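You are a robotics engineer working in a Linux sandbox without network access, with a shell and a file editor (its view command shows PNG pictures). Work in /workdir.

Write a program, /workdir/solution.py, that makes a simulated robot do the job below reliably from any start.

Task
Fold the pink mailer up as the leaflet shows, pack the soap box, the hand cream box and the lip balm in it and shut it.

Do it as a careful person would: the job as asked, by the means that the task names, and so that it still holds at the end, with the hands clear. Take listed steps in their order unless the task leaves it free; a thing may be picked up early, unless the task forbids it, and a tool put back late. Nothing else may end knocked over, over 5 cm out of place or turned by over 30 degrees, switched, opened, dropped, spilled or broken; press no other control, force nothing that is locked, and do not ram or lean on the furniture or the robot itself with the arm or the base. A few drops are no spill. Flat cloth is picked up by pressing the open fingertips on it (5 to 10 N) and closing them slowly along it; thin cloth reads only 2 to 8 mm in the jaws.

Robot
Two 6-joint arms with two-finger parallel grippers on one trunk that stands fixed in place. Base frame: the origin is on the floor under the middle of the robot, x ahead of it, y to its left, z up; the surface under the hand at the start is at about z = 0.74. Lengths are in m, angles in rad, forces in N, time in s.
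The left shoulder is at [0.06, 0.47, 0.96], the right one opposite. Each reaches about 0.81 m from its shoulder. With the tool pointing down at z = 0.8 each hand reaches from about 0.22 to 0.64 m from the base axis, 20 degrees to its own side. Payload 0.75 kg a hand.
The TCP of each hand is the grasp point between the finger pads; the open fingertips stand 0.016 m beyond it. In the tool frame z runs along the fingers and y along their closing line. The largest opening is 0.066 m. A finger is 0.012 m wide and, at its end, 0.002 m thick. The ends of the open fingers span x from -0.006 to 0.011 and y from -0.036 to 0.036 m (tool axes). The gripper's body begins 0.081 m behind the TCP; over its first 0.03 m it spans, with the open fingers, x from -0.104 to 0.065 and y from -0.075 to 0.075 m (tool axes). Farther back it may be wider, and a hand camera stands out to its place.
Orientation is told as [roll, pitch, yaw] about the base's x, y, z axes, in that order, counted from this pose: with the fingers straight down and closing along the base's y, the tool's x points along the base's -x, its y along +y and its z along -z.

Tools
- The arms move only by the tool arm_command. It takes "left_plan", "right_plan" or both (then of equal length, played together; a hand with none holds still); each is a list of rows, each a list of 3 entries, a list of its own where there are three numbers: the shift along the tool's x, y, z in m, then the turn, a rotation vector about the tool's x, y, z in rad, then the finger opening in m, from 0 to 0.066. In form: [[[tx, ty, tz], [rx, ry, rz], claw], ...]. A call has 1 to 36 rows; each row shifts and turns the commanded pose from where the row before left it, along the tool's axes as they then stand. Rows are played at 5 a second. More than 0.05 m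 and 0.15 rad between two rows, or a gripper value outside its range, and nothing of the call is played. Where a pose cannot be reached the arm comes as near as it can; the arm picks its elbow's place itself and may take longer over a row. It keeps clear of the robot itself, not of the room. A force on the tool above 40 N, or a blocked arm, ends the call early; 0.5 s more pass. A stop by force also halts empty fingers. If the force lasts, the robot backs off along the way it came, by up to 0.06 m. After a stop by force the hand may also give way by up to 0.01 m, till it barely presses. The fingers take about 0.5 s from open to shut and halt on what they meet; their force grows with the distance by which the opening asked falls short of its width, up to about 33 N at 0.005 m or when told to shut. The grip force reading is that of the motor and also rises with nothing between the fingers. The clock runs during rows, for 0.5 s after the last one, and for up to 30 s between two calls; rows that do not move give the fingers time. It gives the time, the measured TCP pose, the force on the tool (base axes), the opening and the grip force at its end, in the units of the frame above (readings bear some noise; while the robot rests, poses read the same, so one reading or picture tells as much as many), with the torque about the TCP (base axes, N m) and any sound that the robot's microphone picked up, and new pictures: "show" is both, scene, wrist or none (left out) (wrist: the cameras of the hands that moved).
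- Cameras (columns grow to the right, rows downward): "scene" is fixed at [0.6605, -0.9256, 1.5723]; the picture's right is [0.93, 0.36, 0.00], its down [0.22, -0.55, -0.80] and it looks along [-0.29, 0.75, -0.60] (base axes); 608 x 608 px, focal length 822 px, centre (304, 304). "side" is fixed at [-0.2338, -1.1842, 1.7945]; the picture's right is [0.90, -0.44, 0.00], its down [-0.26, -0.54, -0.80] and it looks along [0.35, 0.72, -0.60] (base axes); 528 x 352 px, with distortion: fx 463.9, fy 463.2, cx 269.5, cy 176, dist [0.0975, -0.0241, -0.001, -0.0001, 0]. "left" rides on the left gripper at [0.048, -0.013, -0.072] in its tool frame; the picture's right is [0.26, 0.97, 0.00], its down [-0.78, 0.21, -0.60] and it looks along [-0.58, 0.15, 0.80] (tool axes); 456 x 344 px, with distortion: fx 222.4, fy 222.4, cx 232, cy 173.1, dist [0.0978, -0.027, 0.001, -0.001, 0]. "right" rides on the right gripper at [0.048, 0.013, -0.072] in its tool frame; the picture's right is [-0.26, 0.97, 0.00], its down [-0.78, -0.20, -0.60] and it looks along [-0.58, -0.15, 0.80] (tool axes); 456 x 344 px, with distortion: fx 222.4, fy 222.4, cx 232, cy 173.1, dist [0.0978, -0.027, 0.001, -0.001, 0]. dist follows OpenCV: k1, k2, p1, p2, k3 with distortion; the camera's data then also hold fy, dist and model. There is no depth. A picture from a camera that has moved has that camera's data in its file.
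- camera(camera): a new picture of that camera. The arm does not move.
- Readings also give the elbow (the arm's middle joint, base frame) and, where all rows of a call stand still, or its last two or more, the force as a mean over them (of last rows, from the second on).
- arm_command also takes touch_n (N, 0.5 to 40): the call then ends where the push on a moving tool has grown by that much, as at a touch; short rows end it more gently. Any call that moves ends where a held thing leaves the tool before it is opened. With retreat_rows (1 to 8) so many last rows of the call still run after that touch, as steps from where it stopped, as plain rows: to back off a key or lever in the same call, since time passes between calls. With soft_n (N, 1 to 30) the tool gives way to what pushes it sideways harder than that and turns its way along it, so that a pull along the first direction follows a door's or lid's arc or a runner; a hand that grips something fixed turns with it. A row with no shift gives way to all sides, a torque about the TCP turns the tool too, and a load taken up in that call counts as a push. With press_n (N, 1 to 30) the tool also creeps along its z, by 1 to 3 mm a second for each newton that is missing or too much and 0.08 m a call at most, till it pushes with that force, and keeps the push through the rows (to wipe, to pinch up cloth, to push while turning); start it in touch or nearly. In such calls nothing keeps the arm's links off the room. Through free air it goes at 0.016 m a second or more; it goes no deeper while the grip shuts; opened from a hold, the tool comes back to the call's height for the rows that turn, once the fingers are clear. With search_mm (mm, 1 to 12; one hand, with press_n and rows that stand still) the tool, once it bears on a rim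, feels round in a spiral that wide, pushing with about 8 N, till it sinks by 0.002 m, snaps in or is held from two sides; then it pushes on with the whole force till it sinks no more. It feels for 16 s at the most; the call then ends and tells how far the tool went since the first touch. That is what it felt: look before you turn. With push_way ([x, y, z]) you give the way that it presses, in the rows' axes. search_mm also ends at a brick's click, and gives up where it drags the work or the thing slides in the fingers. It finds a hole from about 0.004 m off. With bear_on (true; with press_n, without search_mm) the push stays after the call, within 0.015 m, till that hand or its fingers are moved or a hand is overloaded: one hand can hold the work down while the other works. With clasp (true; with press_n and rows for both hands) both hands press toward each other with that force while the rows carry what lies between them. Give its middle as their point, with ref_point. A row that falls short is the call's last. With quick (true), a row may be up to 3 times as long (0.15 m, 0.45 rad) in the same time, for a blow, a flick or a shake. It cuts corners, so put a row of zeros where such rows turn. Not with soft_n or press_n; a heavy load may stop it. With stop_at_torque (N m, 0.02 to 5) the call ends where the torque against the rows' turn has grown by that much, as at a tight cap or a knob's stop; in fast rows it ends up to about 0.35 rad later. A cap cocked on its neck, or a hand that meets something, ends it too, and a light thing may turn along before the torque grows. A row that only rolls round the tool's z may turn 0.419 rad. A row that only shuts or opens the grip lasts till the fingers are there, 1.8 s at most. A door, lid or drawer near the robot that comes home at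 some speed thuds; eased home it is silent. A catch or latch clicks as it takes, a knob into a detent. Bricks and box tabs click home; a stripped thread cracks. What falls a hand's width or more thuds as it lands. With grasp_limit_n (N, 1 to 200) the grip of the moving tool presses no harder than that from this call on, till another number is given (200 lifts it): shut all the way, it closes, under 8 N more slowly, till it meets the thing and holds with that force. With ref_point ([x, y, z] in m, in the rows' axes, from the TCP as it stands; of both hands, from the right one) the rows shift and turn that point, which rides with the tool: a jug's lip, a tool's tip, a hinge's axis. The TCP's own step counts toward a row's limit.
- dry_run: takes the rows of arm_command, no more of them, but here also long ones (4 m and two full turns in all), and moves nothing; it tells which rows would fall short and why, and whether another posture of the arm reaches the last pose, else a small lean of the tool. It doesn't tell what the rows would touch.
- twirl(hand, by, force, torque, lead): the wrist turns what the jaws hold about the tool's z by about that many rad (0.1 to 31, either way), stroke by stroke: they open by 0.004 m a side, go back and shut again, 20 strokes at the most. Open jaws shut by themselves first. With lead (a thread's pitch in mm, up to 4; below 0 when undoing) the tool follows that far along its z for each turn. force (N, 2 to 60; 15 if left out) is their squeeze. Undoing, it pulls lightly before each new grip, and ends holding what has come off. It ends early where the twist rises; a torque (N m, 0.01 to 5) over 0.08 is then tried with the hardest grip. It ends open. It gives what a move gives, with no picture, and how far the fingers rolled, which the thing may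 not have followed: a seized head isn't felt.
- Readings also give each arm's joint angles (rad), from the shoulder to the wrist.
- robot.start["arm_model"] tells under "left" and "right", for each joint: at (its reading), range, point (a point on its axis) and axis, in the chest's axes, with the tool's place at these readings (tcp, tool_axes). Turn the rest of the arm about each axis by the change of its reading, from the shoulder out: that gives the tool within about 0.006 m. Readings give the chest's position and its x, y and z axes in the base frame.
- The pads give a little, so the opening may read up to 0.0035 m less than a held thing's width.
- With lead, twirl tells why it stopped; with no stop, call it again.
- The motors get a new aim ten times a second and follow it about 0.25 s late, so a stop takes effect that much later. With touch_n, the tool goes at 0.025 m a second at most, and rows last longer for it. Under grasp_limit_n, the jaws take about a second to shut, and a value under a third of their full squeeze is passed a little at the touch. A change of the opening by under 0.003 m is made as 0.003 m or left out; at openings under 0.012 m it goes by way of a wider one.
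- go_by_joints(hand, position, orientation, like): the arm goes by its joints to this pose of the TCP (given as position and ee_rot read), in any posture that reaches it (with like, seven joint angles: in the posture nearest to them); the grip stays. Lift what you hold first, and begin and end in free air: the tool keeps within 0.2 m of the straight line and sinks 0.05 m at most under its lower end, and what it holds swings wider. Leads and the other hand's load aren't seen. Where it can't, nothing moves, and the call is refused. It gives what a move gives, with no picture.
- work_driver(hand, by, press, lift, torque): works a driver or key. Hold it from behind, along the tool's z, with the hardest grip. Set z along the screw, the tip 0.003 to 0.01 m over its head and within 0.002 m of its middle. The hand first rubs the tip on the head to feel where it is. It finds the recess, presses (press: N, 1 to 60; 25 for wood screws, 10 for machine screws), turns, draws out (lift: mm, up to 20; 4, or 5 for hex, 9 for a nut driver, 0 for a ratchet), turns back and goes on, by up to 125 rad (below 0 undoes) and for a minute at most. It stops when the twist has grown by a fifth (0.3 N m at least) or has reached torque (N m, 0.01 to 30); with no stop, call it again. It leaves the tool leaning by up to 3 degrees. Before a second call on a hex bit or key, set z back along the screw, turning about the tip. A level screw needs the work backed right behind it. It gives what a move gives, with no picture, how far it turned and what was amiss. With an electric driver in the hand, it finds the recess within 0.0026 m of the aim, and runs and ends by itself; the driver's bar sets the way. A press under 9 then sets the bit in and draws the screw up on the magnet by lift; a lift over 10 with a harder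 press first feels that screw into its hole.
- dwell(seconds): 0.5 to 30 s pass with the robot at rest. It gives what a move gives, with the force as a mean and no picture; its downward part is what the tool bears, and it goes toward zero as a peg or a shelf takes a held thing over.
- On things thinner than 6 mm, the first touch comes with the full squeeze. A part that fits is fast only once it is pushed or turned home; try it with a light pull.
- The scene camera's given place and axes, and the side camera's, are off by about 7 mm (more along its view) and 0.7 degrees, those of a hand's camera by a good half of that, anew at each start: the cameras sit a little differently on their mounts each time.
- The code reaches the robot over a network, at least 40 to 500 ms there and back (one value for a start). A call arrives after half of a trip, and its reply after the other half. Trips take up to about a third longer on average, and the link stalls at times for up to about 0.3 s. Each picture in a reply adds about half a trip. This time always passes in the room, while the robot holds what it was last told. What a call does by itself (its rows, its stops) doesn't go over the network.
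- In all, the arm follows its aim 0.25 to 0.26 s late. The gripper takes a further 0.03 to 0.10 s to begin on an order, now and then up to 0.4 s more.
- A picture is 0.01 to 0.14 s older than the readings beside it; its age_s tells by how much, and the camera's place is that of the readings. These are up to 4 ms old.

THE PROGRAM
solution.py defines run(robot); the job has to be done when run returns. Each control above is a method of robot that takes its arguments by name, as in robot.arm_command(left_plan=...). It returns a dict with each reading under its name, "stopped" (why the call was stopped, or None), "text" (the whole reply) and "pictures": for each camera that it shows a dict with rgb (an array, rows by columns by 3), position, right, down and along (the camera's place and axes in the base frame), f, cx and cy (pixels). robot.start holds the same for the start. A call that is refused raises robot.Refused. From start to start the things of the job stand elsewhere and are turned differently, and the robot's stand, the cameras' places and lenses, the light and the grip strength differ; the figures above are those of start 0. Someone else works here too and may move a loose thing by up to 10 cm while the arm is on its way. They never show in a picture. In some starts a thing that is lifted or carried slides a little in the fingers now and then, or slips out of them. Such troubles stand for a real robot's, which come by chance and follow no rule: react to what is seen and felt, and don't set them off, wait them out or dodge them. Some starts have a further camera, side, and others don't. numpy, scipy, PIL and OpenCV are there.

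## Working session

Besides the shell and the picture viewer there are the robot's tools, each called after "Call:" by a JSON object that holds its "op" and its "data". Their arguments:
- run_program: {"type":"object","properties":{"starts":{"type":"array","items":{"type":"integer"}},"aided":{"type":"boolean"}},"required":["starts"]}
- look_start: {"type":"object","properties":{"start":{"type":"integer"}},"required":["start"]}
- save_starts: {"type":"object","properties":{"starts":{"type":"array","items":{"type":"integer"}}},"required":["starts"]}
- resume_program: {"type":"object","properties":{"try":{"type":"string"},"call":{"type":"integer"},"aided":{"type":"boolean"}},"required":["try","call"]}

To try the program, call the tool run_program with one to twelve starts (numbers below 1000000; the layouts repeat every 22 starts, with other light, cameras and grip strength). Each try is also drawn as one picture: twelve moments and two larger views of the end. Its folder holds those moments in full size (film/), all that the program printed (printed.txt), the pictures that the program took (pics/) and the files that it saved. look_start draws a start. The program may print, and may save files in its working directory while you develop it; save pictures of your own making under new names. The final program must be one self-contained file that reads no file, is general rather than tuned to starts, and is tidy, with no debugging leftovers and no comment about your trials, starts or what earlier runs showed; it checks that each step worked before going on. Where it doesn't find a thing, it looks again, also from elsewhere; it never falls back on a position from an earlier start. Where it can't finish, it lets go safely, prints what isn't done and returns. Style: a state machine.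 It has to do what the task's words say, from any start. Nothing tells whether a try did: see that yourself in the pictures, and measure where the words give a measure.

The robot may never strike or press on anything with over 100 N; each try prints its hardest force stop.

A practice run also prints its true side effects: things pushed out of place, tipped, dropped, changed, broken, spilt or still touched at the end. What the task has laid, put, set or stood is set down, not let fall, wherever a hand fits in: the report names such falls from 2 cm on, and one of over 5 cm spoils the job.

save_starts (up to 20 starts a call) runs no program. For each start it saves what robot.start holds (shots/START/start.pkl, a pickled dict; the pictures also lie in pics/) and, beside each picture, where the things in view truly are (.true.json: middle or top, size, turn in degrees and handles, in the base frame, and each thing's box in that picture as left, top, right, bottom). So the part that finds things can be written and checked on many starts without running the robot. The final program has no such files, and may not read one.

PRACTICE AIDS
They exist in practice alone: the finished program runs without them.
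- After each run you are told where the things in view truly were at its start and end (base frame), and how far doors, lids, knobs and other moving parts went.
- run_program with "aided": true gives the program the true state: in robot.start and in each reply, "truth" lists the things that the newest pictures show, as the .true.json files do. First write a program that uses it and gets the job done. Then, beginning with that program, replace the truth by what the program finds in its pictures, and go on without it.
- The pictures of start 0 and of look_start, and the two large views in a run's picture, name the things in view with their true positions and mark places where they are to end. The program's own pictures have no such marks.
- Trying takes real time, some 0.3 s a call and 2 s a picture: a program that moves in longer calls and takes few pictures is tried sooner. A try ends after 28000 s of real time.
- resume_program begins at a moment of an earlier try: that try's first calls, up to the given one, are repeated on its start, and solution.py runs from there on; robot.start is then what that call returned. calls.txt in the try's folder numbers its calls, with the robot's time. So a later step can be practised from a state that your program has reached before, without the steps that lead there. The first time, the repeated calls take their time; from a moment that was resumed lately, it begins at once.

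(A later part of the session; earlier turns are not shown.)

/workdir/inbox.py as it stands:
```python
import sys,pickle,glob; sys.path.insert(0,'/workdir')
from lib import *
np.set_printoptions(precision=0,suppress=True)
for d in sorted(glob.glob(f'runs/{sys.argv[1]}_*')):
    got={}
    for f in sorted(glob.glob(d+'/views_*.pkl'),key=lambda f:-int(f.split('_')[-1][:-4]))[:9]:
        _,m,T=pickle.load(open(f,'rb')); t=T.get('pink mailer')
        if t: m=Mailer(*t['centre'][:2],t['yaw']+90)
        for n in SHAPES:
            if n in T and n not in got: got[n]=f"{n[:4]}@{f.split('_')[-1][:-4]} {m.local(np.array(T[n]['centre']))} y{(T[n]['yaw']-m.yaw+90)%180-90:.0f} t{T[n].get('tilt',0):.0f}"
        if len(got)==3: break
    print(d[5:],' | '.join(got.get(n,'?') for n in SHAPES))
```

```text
truly, at the end (base frame, m): caddy handle middle [0.425, -0.455, 0.812], turned -180.0 degrees; pink mailer left wall top middle [0.418, 0.113, 0.804], turned to 93.9 degrees (shut 90.0, open 0.0); pink mailer right wall top middle [0.402, -0.077, 0.804], turned to 94.9 degrees (shut 90.0, open 0.0); pink mailer left outer wall middle [0.418, 0.116, 0.773], turned to 89.6 degrees (shut 90.0, open 0.0); pink mailer left lid wing middle [0.419, 0.105, 0.779], turned to 89.0 degrees (shut 90.0, open 0.0); pink mailer left inner wall middle [0.418, 0.109, 0.773], turned to 85.5 degrees (shut 90.0, open 0.0); pink mailer right outer wall middle [0.401, -0.08, 0.773], turned to 89.6 degrees (shut 90.0, open 0.0); pink mailer right lid wing middle [0.404, -0.07, 0.779], turned to 88.9 degrees (shut 90.0, open 0.0); pink mailer right inner wall middle [0.402, -0.073, 0.773], turned to 84.6 degrees (shut 90.0, open 0.0); purple cap middle [0.395, -0.535, 0.754], turned -180.0 degrees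; pink mailer lid middle [0.411, 0.018, 0.802], turned to 91.5 degrees (shut 90.0, open 0.0); orange bottle middle [0.505, -0.515, 0.782], turned -90.0 degrees; pink mailer front wall middle [0.353, 0.023, 0.773], turned to 89.4 degrees (shut 90.0, open 0.0); pink mailer back wall middle [0.466, 0.013, 0.773], turned to 90.9 degrees (shut 90.0, open 0.0); green cap middle [0.395, -0.605, 0.754], turned -180.0 degrees; purple bottle middle [0.505, -0.59, 0.782], turned -90.0 degrees
truly, parts that move: pink mailer left wall top turns from 90 (shut) to 0 (open) degrees: 0 at the start, -0.1 to 98.9 on the way, 93.9 at the end; pink mailer left outer wall turns from 90 (shut) to 0 (open) degrees: -0 at the start, -4.1 to 90.4 on the way, 89.6 at the end; pink mailer left back ear turns from 90 (shut) to 0 (open) degrees: 0 at the start, -6.7 to 138 on the way, 89.5 at the end; pink mailer left inner wall turns from 90 (shut) to 0 (open) degrees: 0 at the start, 0 to 108.2 on the way, 85.5 at the end; pink mailer left front ear turns from 90 (shut) to 0 (open) degrees: -0 at the start, -25.1 to 148.6 on the way, 89.5 at the end; pink mailer left lid wing turns from 90 (shut) to 0 (open) degrees: 0 at the start, -2.4 to 91 on the way, 89 at the end; pink mailer back wall turns from 90 (shut) to 0 (open) degrees: -0 at the start, -0 to 114 on the way, 90.9 at the end; pink mailer right front ear turns from 90 (shut) to 0 (open) degrees: -0 at the start, -25.1 to 147.7 on the way, 89.5 at the end
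lock the right wall: stopped in row 32 (left hand): the force on the tool passed its limit at 40 N (the readings are from after the stop); the commanded pose is now the measured one
lock the right wall: a fingertip slid off the card
pack the lip balm: the lip balm is not where it was

start 33: the program ran to its end; ended at 1528 s after 858 calls; force stops 0; side effects: none; picture: runs/083_start33/film.png
truly, at the start (base frame, m): pink mailer middle [0.295, -0.063, 0.741], turned -86.0 degrees; soap box middle [0.494, -0.277, 0.748], turned 132.0 degrees; pink mailer inside top [0.299, -0.062, 0.743], turned -86.0 degrees; hand cream box middle [0.359, -0.384, 0.748], turned -170.0 degrees; lip balm middle [0.409, 0.186, 0.748], turned 105.0 degrees; pink mailer left back ear middle [0.372, 0.063, 0.741], turned to 0.0 degrees (shut 90.0, open 0.0); caddy handle middle [0.325, -0.455, 0.812], turned 180.0 degrees; pink mailer back wall middle [0.383, -0.056, 0.741], turned to -0.0 degrees (shut 90.0, open 0.0); pink mailer left outer wall middle [0.285, 0.067, 0.741], turned to -0.0 degrees (shut 90.0, open 0.0); pink mailer left wall top middle [0.283, 0.102, 0.741], turned to 0.0 degrees (shut 90.0, open 0.0); pink mailer left lid wing middle [0.461, 0.06, 0.741], turned to 0.0 degrees (shut 90.0, open 0.0); pink mailer lid middle [0.469, -0.049, 0.741], turned to -0.0 degrees (shut 90.0, open 0.0); pink mailer left inner wall middle [0.28, 0.136, 0.741], turned to 0.0 degrees (shut 90.0, open 0.0); pink mailer left front ear middle [0.2, 0.05, 0.741], turned to -0.0 degrees (shut 90.0, open 0.0); pink mailer front wall middle [0.208, -0.069, 0.741], turned to 0.0 degrees (shut 90.0, open 0.0); pink mailer right inner wall middle [0.31, -0.261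, 0.741], turned to 0.0 degrees (shut 90.0, open 0.0)
truly, at the end (base frame, m): caddy handle middle [0.325, -0.455, 0.812], turned 180.0 degrees; pink mailer left wall top middle [0.404, 0.109, 0.804], turned to 92.5 degrees (shut 90.0, open 0.0); pink mailer left outer wall middle [0.404, 0.112, 0.773], turned to 89.6 degrees (shut 90.0, open 0.0); pink mailer right wall top middle [0.404, -0.081, 0.804], turned to 94.8 degrees (shut 90.0, open 0.0); pink mailer left lid wing middle [0.405, 0.101, 0.779], turned to 89.0 degrees (shut 90.0, open 0.0); pink mailer left inner wall middle [0.404, 0.105, 0.773], turned to 86.8 degrees (shut 90.0, open 0.0); orange bottle middle [0.405, -0.515, 0.782], turned -90.0 degrees; pink mailer right outer wall middle [0.404, -0.085, 0.773], turned to 89.6 degrees (shut 90.0, open 0.0); pink mailer right lid wing middle [0.405, -0.074, 0.779], turned to 88.2 degrees (shut 90.0, open 0.0); pink mailer right inner wall middle [0.404, -0.078, 0.773], turned to 85.3 degrees (shut 90.0, open 0.0); purple cap middle [0.295, -0.535, 0.754], turned 180.0 degrees; pink mailer lid middle [0.404, 0.014, 0.802], turned to 91.5 degrees (shut 90.0, open 0.0); pink mailer front wall middle [0.347, 0.014, 0.773], turned to 89.4 degrees (shut 90.0, open 0.0); purple bottle middle [0.405, -0.59, 0.782], turned -90.0 degrees; green cap middle [0.295, -0.605, 0.754], turned 180.0 degrees; pink mailer back wall middle [0.46, 0.014, 0.773], turned to 90.9 degrees (shut 90.0, open 0.0)
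truly, parts that move: pink mailer left back ear turns from 90 (shut) to 0 (open) degrees: 0 at the start, -7.2 to 137.3 on the way, 89.5 at the end; pink mailer back wall turns from 90 (shut) to 0 (open) degrees: -0 at the start, -0 to 117.5 on the way, 90.9 at the end; pink mailer left outer wall turns from 90 (shut) to 0 (open) degrees: -0 at the start, -2.6 to 90.4 on the way, 89.6 at the end; pink mailer left wall top turns from 90 (shut) to 0 (open) degrees: 0 at the start, 0 to 99.1 on the way, 92.5 at the end; pink mailer left lid wing turns from 90 (shut) to 0 (open) degrees: 0 at the start, -1.1 to 90.4 on the way, 89 at the end; pink mailer lid turns from 90 (shut) to 0 (open) degrees: -0 at the start, -23.9 to 91.5 on the way, 91.5 at the end; pink mailer left inner wall turns from 90 (shut) to 0 (open) degrees: 0 at the start, 0 to 109.1 on the way, 86.8 at the end; pink mailer left front ear turns from 90 (shut) to 0 (open) degrees: -0 at the start, -22.4 to 147.4 on the way, 89.5 at the end

start 34: the program ran to its end; ended at 1363 s after 797 calls; force stops 0; side effects: none; picture: runs/083_start34/film.png
truly, at the start (base frame, m): pink mailer middle [0.341, -0.007, 0.741], turned -80.0 degrees; soap box middle [0.501, -0.214, 0.748], turned 25.0 degrees; pink mailer inside top [0.345, -0.006, 0.743], turned -80.0 degrees; hand cream box middle [0.282, -0.346, 0.748], turned 126.0 degrees; lip balm middle [0.559, 0.326, 0.748], turned -83.0 degrees; pink mailer right wall top middle [0.369, -0.169, 0.741], turned to 0.0 degrees (shut 90.0, open 0.0); pink mailer right inner wall middle [0.375, -0.203, 0.741], turned to 0.0 degrees (shut 90.0, open 0.0); pink mailer right outer wall middle [0.363, -0.135, 0.741], turned to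 -0.0 degrees (shut 90.0, open 0.0); caddy handle middle [0.375, -0.405, 0.812], turned 180.0 degrees; pink mailer right front ear middle [0.276, -0.14, 0.741], turned to -0.0 degrees (shut 90.0, open 0.0); pink mailer right back ear middle [0.447, -0.11, 0.741], turned to 0.0 degrees (shut 90.0, open 0.0); pink mailer left front ear middle [0.235, 0.096, 0.741], turned to -0.0 degrees (shut 90.0, open 0.0); pink mailer left outer wall middle [0.319, 0.121, 0.741], turned to -0.0 degrees (shut 90.0, open 0.0); pink mailer front wall middle [0.255, -0.022, 0.741], turned to 0.0 degrees (shut 90.0, open 0.0); pink mailer left wall top middle [0.313, 0.155, 0.741], turned to 0.0 degrees (shut 90.0, open 0.0); pink mailer right lid wing middle [0.532, -0.086, 0.741], turned to 0.0 degrees (shut 90.0, open 0.0)
truly, at the end (base frame, m): caddy handle middle [0.375, -0.405, 0.812], turned 180.0 degrees; pink mailer left wall top middle [0.406, 0.104, 0.805], turned to 86.9 degrees (shut 90.0, open 0.0); pink mailer right wall top middle [0.405, -0.087, 0.804], turned to 94.9 degrees (shut 90.0, open 0.0); purple cap middle [0.345, -0.485, 0.754], turned 180.0 degrees; orange bottle middle [0.455, -0.465, 0.782], turned -90.0 degrees; pink mailer left outer wall middle [0.406, 0.107, 0.773], turned to 89.6 degrees (shut 90.0, open 0.0); pink mailer left inner wall middle [0.406, 0.1, 0.774], turned to 92.4 degrees (shut 90.0, open 0.0); pink mailer right outer wall middle [0.404, -0.09, 0.773], turned to 89.6 degrees (shut 90.0, open 0.0); pink mailer right lid wing middle [0.406, -0.079, 0.779], turned to 89.0 degrees (shut 90.0, open 0.0); pink mailer right inner wall middle [0.405, -0.083, 0.773], turned to 84.4 degrees (shut 90.0, open 0.0); green cap middle [0.345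, -0.555, 0.754], turned 180.0 degrees; purple bottle middle [0.455, -0.54, 0.782], turned -90.0 degrees; pink mailer lid middle [0.406, 0.008, 0.802], turned to 91.5 degrees (shut 90.0, open 0.0); pink mailer front wall middle [0.349, 0.009, 0.773], turned to 89.4 degrees (shut 90.0, open 0.0); pink mailer tuck flap middle [0.352, 0.009, 0.772], turned to 88.1 degrees (shut 90.0, open 0.0); pink mailer back wall middle [0.461, 0.008, 0.773], turned to 90.9 degrees (shut 90.0, open 0.0)
truly, parts that move: pink mailer right wall top turns from 90 (shut) to 0 (open) degrees: 0 at the start, -0.1 to 99.3 on the way, 94.9 at the end; pink mailer right inner wall turns from 90 (shut) to 0 (open) degrees: 0 at the start, -0.2 to 107.7 on the way, 84.4 at the end; pink mailer right outer wall turns from 90 (shut) to 0 (open) degrees: -0 at the start, -0 to 90.4 on the way, 89.6 at the end; pink mailer right front ear turns from 90 (shut) to 0 (open) degrees: -0 at the start, -22 to 144.7 on the way, 89.5 at the end; pink mailer right back ear turns from 90 (shut) to 0 (open) degrees: 0 at the start, -1 to 129 on the way, 89.5 at the end; pink mailer left front ear turns from 90 (shut) to 0 (open) degrees: -0 at the start, -22 to 148.7 on the way, 89.5 at the end; pink mailer left outer wall turns from 90 (shut) to 0 (open) degrees: -0 at the start, -2.5 to 90.4 on the way, 89.6 at the end; pink mailer front wall turns from 90 (shut) to 0 (open) degrees: 0 at the start, 0 to 145.9 on the way, 89.4 at the end
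make room: the fingers missed the soap box

start 36: the program ran to its end; ended at 1535 s after 832 calls; force stops 0; side effects: none; picture: runs/083_start36/film.png
truly, at the start (base frame, m): pink mailer middle [0.325, -0.003, 0.741], turned -73.0 degrees; soap box middle [0.283, -0.339, 0.748], turned -116.0 degrees; pink mailer inside top [0.329, -0.002, 0.743], turned -73.0 degrees; hand cream box middle [0.446, -0.337, 0.748], turned 117.0 degrees; lip balm middle [0.37, 0.24, 0.748], turned -12.0 degrees; pink mailer right inner wall middle [0.384, -0.194, 0.741], turned to 0.0 degrees (shut 90.0, open 0.0); pink mailer right wall top middle [0.374, -0.161, 0.741], turned to 0.0 degrees (shut 90.0, open 0.0); pink mailer right outer wall middle [0.363, -0.128, 0.741], turned to -0.0 degrees (shut 90.0, open 0.0); pink mailer right front ear middle [0.278, -0.143, 0.741], turned to -0.0 degrees (shut 90.0, open 0.0); pink mailer right back ear middle [0.443, -0.092, 0.741], turned to 0.0 degrees (shut 90.0, open 0.0); caddy handle middle [0.325, -0.455, 0.812], turned 180.0 degrees; pink mailer left outer wall middle [0.287, 0.121, 0.741], turned to -0.0 degrees (shut 90.0, open 0.0); pink mailer left front ear middle [0.207, 0.086, 0.741], turned to -0.0 degrees (shut 90.0, open 0.0); pink mailer front wall middle [0.241, -0.029, 0.741], turned to 0.0 degrees (shut 90.0, open 0.0); pink mailer left wall top middle [0.276, 0.154, 0.741], turned to 0.0 degrees (shut 90.0, open 0.0); pink mailer right lid wing middle [0.525, -0.057, 0.741], turned to 0.0 degrees (shut 90.0, open 0.0)
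truly, at the end (base frame, m): pink mailer middle [0.417, 0.017, 0.741], turned -97.0 degrees; pink mailer right wall top middle [0.405, -0.078, 0.804], turned to 94.0 degrees (shut 90.0, open 0.0); pink mailer right lid wing middle [0.401, -0.069, 0.807], turned to 88.5 degrees (shut 90.0, open 0.0); pink mailer left lid wing middle [0.423, 0.104, 0.807], turned to 88.4 degrees (shut 90.0, open 0.0); pink mailer left wall top middle [0.429, 0.111, 0.804], turned to 92.6 degrees (shut 90.0, open 0.0); pink mailer tuck flap middle [0.348, 0.026, 0.838], turned to 52.1 degrees (shut 90.0, open 0.0); pink mailer lid middle [0.422, 0.016, 0.828], turned to 63.9 degrees (shut 90.0, open 0.0); pink mailer right outer wall middle [0.404, -0.081, 0.773], turned to 89.6 degrees (shut 90.0, open 0.0); pink mailer left outer wall middle [0.429, 0.115, 0.773], turned to 89.6 degrees (shut 90.0, open 0.0); pink mailer back wall middle [0.472, 0.01, 0.773], turned to 91.2 degrees (shut 90.0, open 0.0); pink mailer front wall middle [0.361, 0.024, 0.773], turned to 91.0 degrees (shut 90.0, open 0.0); caddy handle middle [0.325, -0.455, 0.812], turned 180.0 degrees; mailer leaflet middle [0.722, -0.053, 0.873], turned -93.0 degrees; orange bottle middle [0.405, -0.515, 0.782], turned -90.0 degrees
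truly, parts that move: pink mailer right inner wall turns from 90 (shut) to 0 (open) degrees: 0 at the start, -0.1 to 107.8 on the way, 85.3 at the end; pink mailer right wall top turns from 90 (shut) to 0 (open) degrees: 0 at the start, 0 to 98.1 on the way, 94 at the end; pink mailer right outer wall turns from 90 (shut) to 0 (open) degrees: -0 at the start, -0 to 90.4 on the way, 89.6 at the end; pink mailer right front ear turns from 90 (shut) to 0 (open) degrees: -0 at the start, -27.8 to 144.7 on the way, 89.5 at the end; pink mailer right back ear turns from 90 (shut) to 0 (open) degrees: 0 at the start, -6.7 to 135.4 on the way, 89.5 at the end; pink mailer left outer wall turns from 90 (shut) to 0 (open) degrees: -0 at the start, -1.1 to 90.4 on the way, 89.6 at the end; pink mailer left front ear turns from 90 (shut) to 0 (open) degrees: -0 at the start, -27.8 to 148.5 on the way, 89.5 at the end; pink mailer front wall turns from 90 (shut) to 0 (open) degrees: 0 at the start, 0 to 148.3 on the way, 91 at the end

start 37: the program ran to its end; ended at 1387 s after 794 calls; force stops 1, the hardest at 40 N; side effects: none; picture: runs/083_start37/film.png
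truly, at the start (base frame, m): pink mailer middle [0.332, 0.022, 0.741], turned -100.0 degrees; soap box middle [0.489, -0.23, 0.748], turned -61.0 degrees; pink mailer inside top [0.336, 0.021, 0.743], turned -100.0 degrees; hand cream box middle [0.32, -0.329, 0.748], turned 170.0 degrees; lip balm middle [0.343, 0.357, 0.748], turned -38.0 degrees; pink mailer left outer wall middle [0.356, 0.149, 0.741], turned to -0.0 degrees (shut 90.0, open 0.0); pink mailer left wall top middle [0.362, 0.184, 0.741], turned to 0.0 degrees (shut 90.0, open 0.0); pink mailer left front ear middle [0.269, 0.155, 0.741], turned to -0.0 degrees (shut 90.0, open 0.0); pink mailer left back ear middle [0.439, 0.124, 0.741], turned to 0.0 degrees (shut 90.0, open 0.0); caddy handle middle [0.325, -0.405, 0.812], turned 180.0 degrees; pink mailer front wall middle [0.246, 0.037, 0.741], turned to 0.0 degrees (shut 90.0, open 0.0); pink mailer right inner wall middle [0.297, -0.174, 0.741], turned to 0.0 degrees (shut 90.0, open 0.0); pink mailer right back ear middle [0.396, -0.112, 0.741], turned to 0.0 degrees (shut 90.0, open 0.0); pink mailer right wall top middle [0.303, -0.141, 0.741], turned to 0.0 degrees (shut 90.0, open 0.0); pink mailer back wall middle [0.419, 0.006, 0.741], turned to -0.0 degrees (shut 90.0, open 0.0); pink mailer left inner wall middle [0.368, 0.217, 0.741], turned to 0.0 degrees (shut 90.0, open 0.0)
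truly, at the end (base frame, m): caddy handle middle [0.325, -0.405, 0.812], turned 180.0 degrees; pink mailer left wall top middle [0.413, 0.12, 0.804], turned to 93.1 degrees (shut 90.0, open 0.0); orange bottle middle [0.405, -0.465, 0.782], turned -90.0 degrees; pink mailer left outer wall middle [0.413, 0.123, 0.773], turned to 89.6 degrees (shut 90.0, open 0.0); pink mailer left lid wing middle [0.413, 0.112, 0.779], turned to 89.0 degrees (shut 90.0, open 0.0); purple cap middle [0.295, -0.485, 0.754], turned 180.0 degrees; pink mailer right wall top middle [0.403, -0.07, 0.804], turned to 94.9 degrees (shut 90.0, open 0.0); pink mailer right outer wall middle [0.402, -0.073, 0.773], turned to 89.6 degrees (shut 90.0, open 0.0); pink mailer right lid wing middle [0.404, -0.063, 0.779], turned to 88.3 degrees (shut 90.0, open 0.0); pink mailer right inner wall middle [0.403, -0.067, 0.773], turned to 85.2 degrees (shut 90.0, open 0.0); purple bottle middle [0.405, -0.54, 0.782], turned -90.0 degrees; pink mailer lid middle [0.408, 0.025, 0.802], turned to 91.5 degrees (shut 90.0, open 0.0); green cap middle [0.295, -0.555, 0.754], turned 180.0 degrees; pink mailer front wall middle [0.351, 0.028, 0.773], turned to 89.4 degrees (shut 90.0, open 0.0); pink mailer back wall middle [0.463, 0.022, 0.773], turned to 90.9 degrees (shut 90.0, open 0.0); green bottle middle [0.405, -0.615, 0.782], turned -90.0 degrees
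truly, parts that move: pink mailer left outer wall turns from 90 (shut) to 0 (open) degrees: -0 at the start, -3.8 to 90.4 on the way, 89.6 at the end; pink mailer left wall top turns from 90 (shut) to 0 (open) degrees: 0 at the start, 0 to 99 on the way, 93.1 at the end; pink mailer left front ear turns from 90 (shut) to 0 (open) degrees: -0 at the start, -23.7 to 147.8 on the way, 89.5 at the end; pink mailer left back ear turns from 90 (shut) to 0 (open) degrees: 0 at the start, -8.8 to 128.4 on the way, 89.5 at the end; pink mailer front wall turns from 90 (shut) to 0 (open) degrees: 0 at the start, 0 to 146.5 on the way, 89.4 at the end; pink mailer right inner wall turns from 90 (shut) to 0 (open) degrees: 0 at the start, -0.1 to 106.4 on the way, 85.2 at the end; pink mailer right back ear turns from 90 (shut) to 0 (open) degrees: 0 at the start, -1.2 to 137.3 on the way, 89.5 at the end; pink mailer right wall top turns from 90 (shut) to 0 (open) degrees: 0 at the start, 0 to 99.5 on the way, 94.9 at the end
lock the right wall: stopped in row 6 (right hand): the force on the tool passed its limit at 40 N (the readings are from after the stop); the commanded pose is now the measured one
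pack the lip balm: the fingers missed the lip balm

start 39: the program ran to its end; ended at 1612 s after 844 calls; force stops 1, the hardest at 59 N; side effects: none; picture: runs/083_start39/film.png
truly, at the start (base frame, m): pink mailer middle [0.278, 0.0, 0.741], turned -70.0 degrees; soap box middle [0.438, -0.354, 0.748], turned -117.0 degrees; pink mailer inside top [0.282, 0.001, 0.743], turned -70.0 degrees; hand cream box middle [0.286, -0.289, 0.748], turned -147.0 degrees; lip balm middle [0.531, 0.343, 0.748], turned 126.0 degrees; caddy handle middle [0.325, -0.455, 0.812], turned 180.0 degrees; pink mailer left back ear middle [0.318, 0.142, 0.741], turned to 0.0 degrees (shut 90.0, open 0.0); pink mailer right inner wall middle [0.347, -0.187, 0.741], turned to 0.0 degrees (shut 90.0, open 0.0); pink mailer back wall middle [0.361, 0.03, 0.741], turned to -0.0 degrees (shut 90.0, open 0.0); pink mailer left lid wing middle [0.404, 0.164, 0.741], turned to 0.0 degrees (shut 90.0, open 0.0); orange bottle middle [0.405, -0.515, 0.782], turned -90.0 degrees; pink mailer left outer wall middle [0.233, 0.122, 0.741], turned to -0.0 degrees (shut 90.0, open 0.0); pink mailer lid middle [0.442, 0.06, 0.741], turned to -0.0 degrees (shut 90.0, open 0.0); pink mailer left wall top middle [0.221, 0.154, 0.741], turned to 0.0 degrees (shut 90.0, open 0.0); pink mailer right wall top middle [0.335, -0.155, 0.741], turned to 0.0 degrees (shut 90.0, open 0.0); pink mailer left inner wall middle [0.209, 0.186, 0.741], turned to 0.0 degrees (shut 90.0, open 0.0)
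truly, at the end (base frame, m): caddy handle middle [0.325, -0.455, 0.812], turned -179.0 degrees; pink mailer left wall top middle [0.402, 0.113, 0.804], turned to 91.6 degrees (shut 90.0, open 0.0); pink mailer left outer wall middle [0.401, 0.116, 0.773], turned to 89.6 degrees (shut 90.0, open 0.0); pink mailer right wall top middle [0.405, -0.078, 0.804], turned to 94.7 degrees (shut 90.0, open 0.0); pink mailer left lid wing middle [0.403, 0.105, 0.779], turned to 89.0 degrees (shut 90.0, open 0.0); pink mailer left inner wall middle [0.402, 0.109, 0.773], turned to 87.7 degrees (shut 90.0, open 0.0); orange bottle middle [0.405, -0.515, 0.782], turned -90.0 degrees; pink mailer right outer wall middle [0.405, -0.081, 0.773], turned to 89.6 degrees (shut 90.0, open 0.0); pink mailer right lid wing middle [0.406, -0.07, 0.779], turned to 88.0 degrees (shut 90.0, open 0.0); pink mailer right inner wall middle [0.405, -0.075, 0.773], turned to 85.7 degrees (shut 90.0, open 0.0); purple cap middle [0.295, -0.535, 0.754], turned 180.0 degrees; pink mailer lid middle [0.404, 0.017, 0.802], turned to 91.5 degrees (shut 90.0, open 0.0); pink mailer front wall middle [0.347, 0.016, 0.773], turned to 89.4 degrees (shut 90.0, open 0.0); pink mailer tuck flap middle [0.35, 0.016, 0.772], turned to 88.1 degrees (shut 90.0, open 0.0); purple bottle middle [0.405, -0.59, 0.782], turned -90.0 degrees; green cap middle [0.295, -0.605, 0.754], turned 180.0 degrees
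truly, parts that move: pink mailer left back ear turns from 90 (shut) to 0 (open) degrees: 0 at the start, -7.6 to 134.6 on the way, 89.5 at the end; pink mailer right inner wall turns from 90 (shut) to 0 (open) degrees: 0 at the start, -0.1 to 106.5 on the way, 85.7 at the end; pink mailer back wall turns from 90 (shut) to 0 (open) degrees: -0 at the start, -0 to 116.4 on the way, 90.9 at the end; pink mailer left lid wing turns from 90 (shut) to 0 (open) degrees: 0 at the start, -0.6 to 89.5 on the way, 89 at the end; pink mailer left outer wall turns from 90 (shut) to 0 (open) degrees: -0 at the start, -4 to 90.4 on the way, 89.6 at the end; pink mailer lid turns from 90 (shut) to 0 (open) degrees: -0 at the start, -22.2 to 91.5 on the way, 91.5 at the end; pink mailer left wall top turns from 90 (shut) to 0 (open) degrees: 0 at the start, 0 to 94.8 on the way, 91.6 at the end; pink mailer right wall top turns from 90 (shut) to 0 (open) degrees: 0 at the start, 0 to 94.9 on the way, 94.7 at the end
pack the soap box: the fingers missed the soap box
pack the soap box: stopped in row 3 (right hand): the force on the tool passed its limit at 59 N (the readings are from after the stop); the commanded pose is now the measured one
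pack the lip balm: the lip balm is not in sight

start 41: the program ran to its end; ended at 1532 s after 765 calls; force stops 0; side effects: none; picture: runs/083_start41/film.png
truly, at the start (base frame, m): pink mailer middle [0.346, 0.015, 0.741], turned -102.0 degrees; soap box middle [0.335, -0.309, 0.748], turned 0.0 degrees; pink mailer inside top [0.35, 0.014, 0.743], turned -102.0 degrees; hand cream box middle [0.629, -0.304, 0.748], turned 140.0 degrees; lip balm middle [0.446, 0.354, 0.748], turned -1.0 degrees; pink mailer right inner wall middle [0.306, -0.18, 0.741], turned to 0.0 degrees (shut 90.0, open 0.0); pink mailer right wall top middle [0.313, -0.147, 0.741], turned to 0.0 degrees (shut 90.0, open 0.0); pink mailer right back ear middle [0.407, -0.12, 0.741], turned to 0.0 degrees (shut 90.0, open 0.0); pink mailer right outer wall middle [0.32, -0.112, 0.741], turned to -0.0 degrees (shut 90.0, open 0.0); pink mailer left outer wall middle [0.372, 0.142, 0.741], turned to -0.0 degrees (shut 90.0, open 0.0); pink mailer left front ear middle [0.285, 0.15, 0.741], turned to -0.0 degrees (shut 90.0, open 0.0); pink mailer right lid wing middle [0.495, -0.128, 0.741], turned to 0.0 degrees (shut 90.0, open 0.0); pink mailer left wall top middle [0.379, 0.176, 0.741], turned to 0.0 degrees (shut 90.0, open 0.0); pink mailer front wall middle [0.26, 0.033, 0.741], turned to 0.0 degrees (shut 90.0, open 0.0); caddy handle middle [0.425, -0.455, 0.812], turned 180.0 degrees; pink mailer left back ear middle [0.455, 0.115, 0.741], turned to 0.0 degrees (shut 90.0, open 0.0)
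truly, at the end (base frame, m): caddy handle middle [0.425, -0.455, 0.812], turned 180.0 degrees; pink mailer left wall top middle [0.417, 0.114, 0.804], turned to 90.9 degrees (shut 90.0, open 0.0); pink mailer left outer wall middle [0.417, 0.117, 0.773], turned to 89.6 degrees (shut 90.0, open 0.0); pink mailer left lid wing middle [0.418, 0.106, 0.779], turned to 89.0 degrees (shut 90.0, open 0.0); pink mailer right wall top middle [0.406, -0.077, 0.804], turned to 94.9 degrees (shut 90.0, open 0.0); pink mailer left inner wall middle [0.417, 0.11, 0.773], turned to 88.5 degrees (shut 90.0, open 0.0); pink mailer right outer wall middle [0.406, -0.08, 0.773], turned to 89.6 degrees (shut 90.0, open 0.0); pink mailer right lid wing middle [0.408, -0.069, 0.779], turned to 88.1 degrees (shut 90.0, open 0.0); pink mailer right inner wall middle [0.406, -0.073, 0.773], turned to 85.3 degrees (shut 90.0, open 0.0); purple cap middle [0.395, -0.535, 0.754], turned 180.0 degrees; pink mailer lid middle [0.412, 0.018, 0.802], turned to 91.5 degrees (shut 90.0, open 0.0); orange bottle middle [0.505, -0.515, 0.782], turned -90.0 degrees; pink mailer front wall middle [0.355, 0.022, 0.773], turned to 89.4 degrees (shut 90.0, open 0.0); pink mailer back wall middle [0.467, 0.015, 0.773], turned to 90.9 degrees (shut 90.0, open 0.0); green cap middle [0.395, -0.605, 0.754], turned 180.0 degrees; purple bottle middle [0.505, -0.59, 0.782], turned -90.0 degrees
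truly, parts that move: pink mailer right inner wall turns from 90 (shut) to 0 (open) degrees: 0 at the start, -0.1 to 108.6 on the way, 85.3 at the end; pink mailer right wall top turns from 90 (shut) to 0 (open) degrees: 0 at the start, 0 to 99.3 on the way, 94.9 at the end; pink mailer right back ear turns from 90 (shut) to 0 (open) degrees: 0 at the start, -9.3 to 140.6 on the way, 89.5 at the end; pink mailer right outer wall turns from 90 (shut) to 0 (open) degrees: -0 at the start, -0 to 90.4 on the way, 89.6 at the end; pink mailer left outer wall turns from 90 (shut) to 0 (open) degrees: -0 at the start, -4.5 to 90.4 on the way, 89.6 at the end; pink mailer left front ear turns from 90 (shut) to 0 (open) degrees: -0 at the start, -20 to 141.5 on the way, 89.5 at the end; pink mailer right lid wing turns from 90 (shut) to 0 (open) degrees: 0 at the start, 0 to 92.3 on the way, 88.1 at the end; pink mailer left wall top turns from 90 (shut) to 0 (open) degrees: 0 at the start, 0 to 93 on the way, 90.9 at the end
```

```bash
cd /workdir; python sm.py 083; python inbox.py 083; for d in runs/083*; do echo $d $(tail -1 $d/log.txt | cut -c1-170); done
```

```text
083_start23 earL@229['STOP stopped in row 1 (left hand): the arm was b', 'MISHAP stopped in row 1 (left hand): the arm was'] earL@259#1 wallR@490['MISHAP a fingertip slid off the card'] shut@702 | END done
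083_start26 wallR@490 wallR@569#1 wallR@646#2 wallR@727#3 | HALT
083_start29 wallR@473['MISHAP a fingertip slid off the card'] shut@690 wings@740#1 shut@746#1 wings@792#2 shut@798#2 wings@850#3 | HALT
083_start30 shut@740 | END done
083_start31 room@40['MISHAP the fingers missed the hand cream box'] scan@80#1 room@96#1 soap@610['MISHAP an item slipped out of the fingers'] soap@628#1 shut@768 | END done
083_start32 wallR@511['STOP stopped in row 32 (left hand): the force on', 'MISHAP stopped in row 32 (left hand): the force '] wallR@537#1['MISHAP a fingertip slid off the card'] balm@680['MISHAP the lip balm is not where it was'] balm@693#1 shut@783 wings@828#1 shut@834#1 | END done
083_start33 front@239 front@284#1 shut@766 wings@817#1 shut@823#1 | END done
083_start34 room@40['MISHAP the fingers missed the soap box'] scan@51#1 room@67#1 front@219 front@266#1 shut@744 | END done
083_start36 shut@672 wings@723#1 shut@729#1 wings@778#2 shut@784#2 wings@831#3 | HALT
083_start37 wallR@445['STOP stopped in row 6 (right hand): the force on', 'MISHAP stopped in row 6 (right hand): the force '] wallR@492#1 balm@644['MISHAP the fingers missed the lip balm'] balm@661#1 shut@744 | END done
083_start39 soap@519['MISHAP the fingers missed the soap box'] soap@547#1['STOP stopped in row 3 (right hand): the force on', 'MISHAP stopped in row 3 (right hand): the force '] soap@577#2 balm@655 balm@680#1['MISHAP the lip balm is not in sight'] shut@791 | END done
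083_start41 shut@672 wings@724#1 shut@730#1 | END done
083_start23 soap@746 [  4. -51.  12.] y2 t0 | hand@746 [ 4. -9. 12.] y-4 t0 | lip @746 [ 5. 42. 11.] y-57 t0
083_start26 soap@727 [ 123. -281.    8.] y-74 t0 | hand@727 [-116. -344.    8.] y59 t0 | lip @727 [151. 253.   8.] y-39 t0
083_start29 soap@850 [  6. -54.  11.] y4 t0 | hand@850 [ 5. -9. 11.] y-1 t0 | lip @792 [ 3. 44. 11.] y88 t0
083_start30 soap@786 [ 11. -57.  11.] y-1 t0 | hand@786 [  6. -10.  11.] y1 t0 | lip @786 [ 3. 42. 11.] y-3 t0
083_start31 soap@820 [  3. -49.  11.] y2 t0 | hand@820 [ 2. -9. 11.] y2 t0 | lip @820 [ 7. 43. 11.] y16 t0
083_start32 soap@862 [  7. -53.  12.] y-4 t0 | hand@862 [ 3. -9. 12.] y0 t0 | lip @824 [ 7. 41. 11.] y43 t0
083_start33 soap@851 [  7. -53.  11.] y6 t0 | hand@823 [  4. -15.  11.] y9 t0 | lip @813 [ 5. 45. 11.] y-75 t0
083_start34 soap@790 [  8. -46.  12.] y2 t0 | hand@790 [ 6. -6. 12.] y3 t0 | lip @790 [ 6. 44. 11.] y-81 t0
083_start36 soap@831 [ 11. -49.  11.] y6 t0 | hand@831 [ 3. -8. 11.] y3 t0 | lip @831 [ 1. 44. 11.] y-10 t0
083_start37 soap@787 [  6. -47.  12.] y3 t0 | hand@787 [ 5. -9. 12.] y6 t0 | lip @787 [ 6. 42. 11.] y-58 t0
083_start39 soap@837 [ -3. -41.  11.] y2 t0 | hand@837 [-1. -4. 11.] y2 t0 | lip @837 [ 5. 45. 11.] y-56 t0
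083_start41 soap@758 [  5. -51.  12.] y1 t0 | hand@720 [ 6. -7. 12.] y1 t0 | lip @720 [ 9. 45. 11.] y-2 t0
runs/083_start23 #753 T: None L.top 88, L.outer 90, L.lid wing 89, L.inner 91, R.top 95, R.outer 90, R.lid wing 89, R.inner 84, lid 92, front 89, tuck flap 88, back 91
runs/083_start26 #728 T: ([0.418, 0.027, 0.741], 1, 0) L.lid wing 10, L.top 94, R.top 88, L.outer 90, R.outer 90, R.inner 91, L.inner 85, R.front ear 90, L.back ear 90, L.front ear 90
runs/083_start29 #851 T: ([0.41, 0.012, 0.741], -7, 0) R.top 94, L.top 88, R.lid wing 88, L.lid wing 88, tuck flap 48, R.outer 90, lid 68, L.outer 90, front 91, back 91
runs/083_start30 #793 T: None L.top 94, R.top 94, L.outer 90, R.outer 90, L.lid wing 89, L.inner 86, R.lid wing 88, R.inner 86, lid 92, front 89, tuck flap 88
runs/083_start31 #827 T: None L.top 94, R.top 95, L.outer 90, L.lid wing 89, L.inner 86, R.outer 90, R.lid wing 88, R.inner 85, lid 92, front 89, tuck flap 88
runs/083_start32 #869 T: None L.top 94, R.top 95, L.outer 90, L.lid wing 89, L.inner 86, R.outer 90, R.lid wing 89, R.inner 85, lid 92, front 89, tuck flap 88, back 91
runs/083_start33 #858 T: None L.top 92, L.outer 90, R.top 95, L.lid wing 89, L.inner 87, R.outer 90, R.lid wing 88, R.inner 85, lid 92, front 89, tuck flap 88
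runs/083_start34 #797 T: None L.top 87, R.top 95, L.outer 90, L.inner 92, R.outer 90, R.lid wing 89, R.inner 84, lid 92, front 89, tuck flap 88, back 91
runs/083_start36 #832 T: ([0.417, 0.017, 0.741], -7, 0) R.top 94, R.lid wing 88, L.lid wing 88, L.top 93, tuck flap 52, lid 64, R.outer 90, L.outer 90, back 91, front 91
runs/083_start37 #794 T: None L.top 93, L.outer 90, L.lid wing 89, L.inner 86, R.top 95, R.outer 90, R.lid wing 88, R.inner 85, lid 92, front 89, tuck flap 88
runs/083_start39 #844 T: None L.top 92, L.outer 90, R.top 95, L.lid wing 89, L.inner 88, R.outer 90, R.lid wing 88, R.inner 86, lid 92, front 89, tuck flap 88
runs/083_start41 #765 T: None L.top 91, L.outer 90, L.lid wing 89, R.top 95, L.inner 88, R.outer 90, R.lid wing 88, R.inner 85, lid 92, front 89, tuck flap 88, back 91
```

```bash
cd /workdir && ls && wc -l src/*.py && cat stub.py harness.py lv.sh
```

```text
__pycache__
build.py
clear.py
dev.py
dry.py
e1.py
e2.py
exp.py
final.py
geo.py
harness.py
inbox.py
last.sh
lay.py
lg.sh
lib.py
lib_069.py
lv.sh
mont.py
pics
runs
shots
sm.py
solution.py
src
src_069
src_081
start0
stub.py
sub.py
t1.py
t10.py
t11.py
t12.py
t13.py
t14.py
t15.py
t16.py
t17.py
t2.py
t20.py
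t21.py
t22.py
t23.py
t24.py
t25.py
t26.py
t27.py
t28.py
t3.py
t4.py
t5.py
t6.py
t7.py
t8.py
t9.py
v
viz.py
   46 src/a_head.py
  134 src/b_model.py
  302 src/c_vision.py
  314 src/d_arm.py
  114 src/e_eyes.py
  176 src/f_bench.py
  485 src/g_fold.py
  183 src/h_pack.py
  152 src/i_job.py
    1 src/z_dev.py
 1907 total
import sys; sys.path.insert(0,'/workdir')
from harness import *
def run(robot):
    main(robot,stop=lambda j: j.tries[j.state]>=3)
"""dev only: counts calls, logs, checkpoints, truth"""
import sys,os,pickle,copy,time,numpy as np,cv2,glob
np.set_printoptions(precision=1,suppress=True,linewidth=220)
QUICK=[]
def log(*a):
    with open('log.txt','a') as f: print(*a,file=f)
class Spy:
    def __init__(s,robot,n=0): s.r=robot; s.n=n; s.start=robot.start; s.Refused=robot.Refused; s.last=robot.start; s.truth={}; s.all={}; s.known={}
    def __getstate__(s): return {'n':s.n}
    def __getattr__(s,k):
        if k.startswith('__') or k=='r': raise AttributeError(k)
        f=getattr(s.r,k)
        def g(**kw):
            r=f(**kw); s.n+=1; s.last=r
            if r.get('stopped'): log(f'  #{s.n} STOP',r['stopped'][:90],r.get('left_wrist_force'),r.get('right_wrist_force'))
            for l in r['text'].split('\n'):
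                if any(w in l for w in ('short','sound','click','heard')): log(f'  #{s.n} !',l[:200])
            if r.get('pictures'): s.truth={t['name']:t for t in r.get('truth') or []}
            if k!='camera': s.all={}
            if r.get('pictures'): s.all.update(s.truth); s.known.update(s.truth)
            return r
        return g
STOP=[]
def save(job,tag=None):
    log(f'== {job.robot.n} {job.state} ({job.tries[job.state]}) t={job.hands.reply["time_s"]:.0f}')
    pickle.dump(job,open(f'ck_{tag or job.robot.n}.pkl','wb'))
    if not tag and STOP and STOP[0](job): raise Halt
class Halt(Exception): pass
def main(robot,run=None,call=None,stop=None,first=None):
    import lib,traceback
    if stop: STOP[:]=[stop]
    j=load(robot,run,call) if run else lib.Job(Spy(robot))
    try:
        if first: first(j)
        j.run(); log('END',j.state)
    except Halt: log('HALT')
    except Exception: log(traceback.format_exc()[-700:])
    truth(j,('scene',),True)
def seen_items(job,views):
    T=job.robot.known
    log('  items',{n[:4]:(it.centre[:2]*1e3).round().tolist()+([((it.centre[:2]-T[n]['centre'][:2])*1e3).round().tolist()] if n in T else []) for n,it in job.items.items()},len(job.clutter))
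    pickle.dump(views,open(f'scan_{job.robot.n:03d}.pkl','wb'))
def load(robot,run,tag):
    job=pickle.load(open(glob.glob(f'/workdir/runs/{run}*/ck_{tag}.pkl')[0],'rb')); job.robot.__init__(robot,job.robot.n); job.__dict__.setdefault('locked',set()); return job
def short(n): return n.replace('pink mailer ','').replace('left ','L.').replace('right ','R.').replace(' wall','').replace('wall ','')
def truth(job,cams=('scene',),force=False):
    T={}
    if QUICK and not force: return
    for c in cams: job.robot.camera(camera=c); T.update(job.robot.truth)
    m=T.get('pink mailer')
    log(f'  #{job.robot.n} T:',m and (m['centre'],round(m['yaw']+90),m['tilt']),', '.join(f"{short(n)} {t['now']:.0f}" for n,t in T.items() if abs(t.get('now',0))>0.9))
    return T
def st(job,tag,*arms):
    for a in arms:
        w=a.where(a.aim.finger); log(f'#{job.robot.n} {tag}',a.hand[0],'tip',job.mailer.local(w.point),'lag',a.lag()@job.mailer.axes*1000,'F',a.force,'gap %.1f'%(a.gap*1000))

NAMES={'front':'front wall','back':'back wall','lid':'lid','tuck':'tuck flap'}
for h in('left','right'):
    for a,b in(('front ear','front ear'),('back ear','back ear'),('outer','outer wall'),('top','wall top'),('inner','inner wall'),('wing','lid wing')): NAMES[f'{h} {a}']=f'{h} {b}'
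def seen(job,m,fit,views):
    import lib
    T=job.robot.all; t=T.get('pink mailer'); s=''
    if t: s='err %.0f %.0f %.0f|'%((m.x-t['centre'][0])*1000,(m.y-t['centre'][1])*1000,m.yaw-t['yaw']-90)
    for n,v in m.folds.items():
        t=T.get('pink mailer '+NAMES.get(n,'?'))
        if abs(v-job.mailer.folds[n])>.5 or t and abs(t['now']-v)>5: s+=f" {short(n)} {v:.0f}/"+(f"{t['now']:.0f}" if t else '?')
    log(f'  #{job.robot.n} SEEN %.3f %.3f %.0f share %.2f n %d'%(m.x,m.y,m.yaw,fit.share,fit.agree),s)
    ims=[]
    for v in views:
        im=np.ascontiguousarray(v.rgb[:,:,::-1]); k=2 if v.arm else 1.5; im=cv2.resize(im,None,fx=k,fy=k)
        for plate,R,t in m.plates():
            o=plate.outline; d=(o[:,None]+(np.roll(o,-1,0)-o)[:,None]*np.linspace(0,1,6)[:,None]).reshape(-1,3)
            cv2.polylines(im,[np.round(((v.project(d@R.T+t)+.5)*k-.5)*8).astype(np.int32)],True,(0,255,0),1,cv2.LINE_AA,3)
        cv2.imwrite(f'seen_{job.robot.n:03d}_{v.name}.jpg',im)
    pickle.dump((views,m,dict(T)),open(f'views_{job.robot.n:03d}.pkl','wb'))
def wall(j,tag,arm):
    if QUICK: return st(j,tag,arm)
    j.robot.camera(camera=arm.hand); t=dict(j.robot.truth); j.robot.camera(camera='scene'); t.update(j.robot.truth); h=arm.hand
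    if 'pink mailer back wall' not in t: j.robot.camera(camera=j.hands.other(arm).hand); t.update(j.robot.truth)
    a=[t.get('pink mailer '+n,{}).get('now',np.nan) for n in(h+' outer wall',h+' wall top',h+' inner wall','front wall','back wall')]
    log(j.robot.n,tag,np.array(a),'roll %.1f'%(a[1]+a[2]),'gap %.1f'%(arm.gap*1e3),'grip',j.hands.reply[h+'_grasp_force'],'F',arm.force,'tip',j.mailer.local(arm.where(arm.aim.finger).point))
#!/bin/bash
# lv.sh run start from to [width]: log between two checkpoints' calls
awk -v a=$3 -v b=$4 '/^== /{on=($2>=a && $2<b)} on' /workdir/runs/$1_start$2/log.txt | grep -v "^   \(land\|fit\|peak\|mount\)" | sed 's/   */ /g; s/\[ /[/g' | cut -c1-${5:-170}
```

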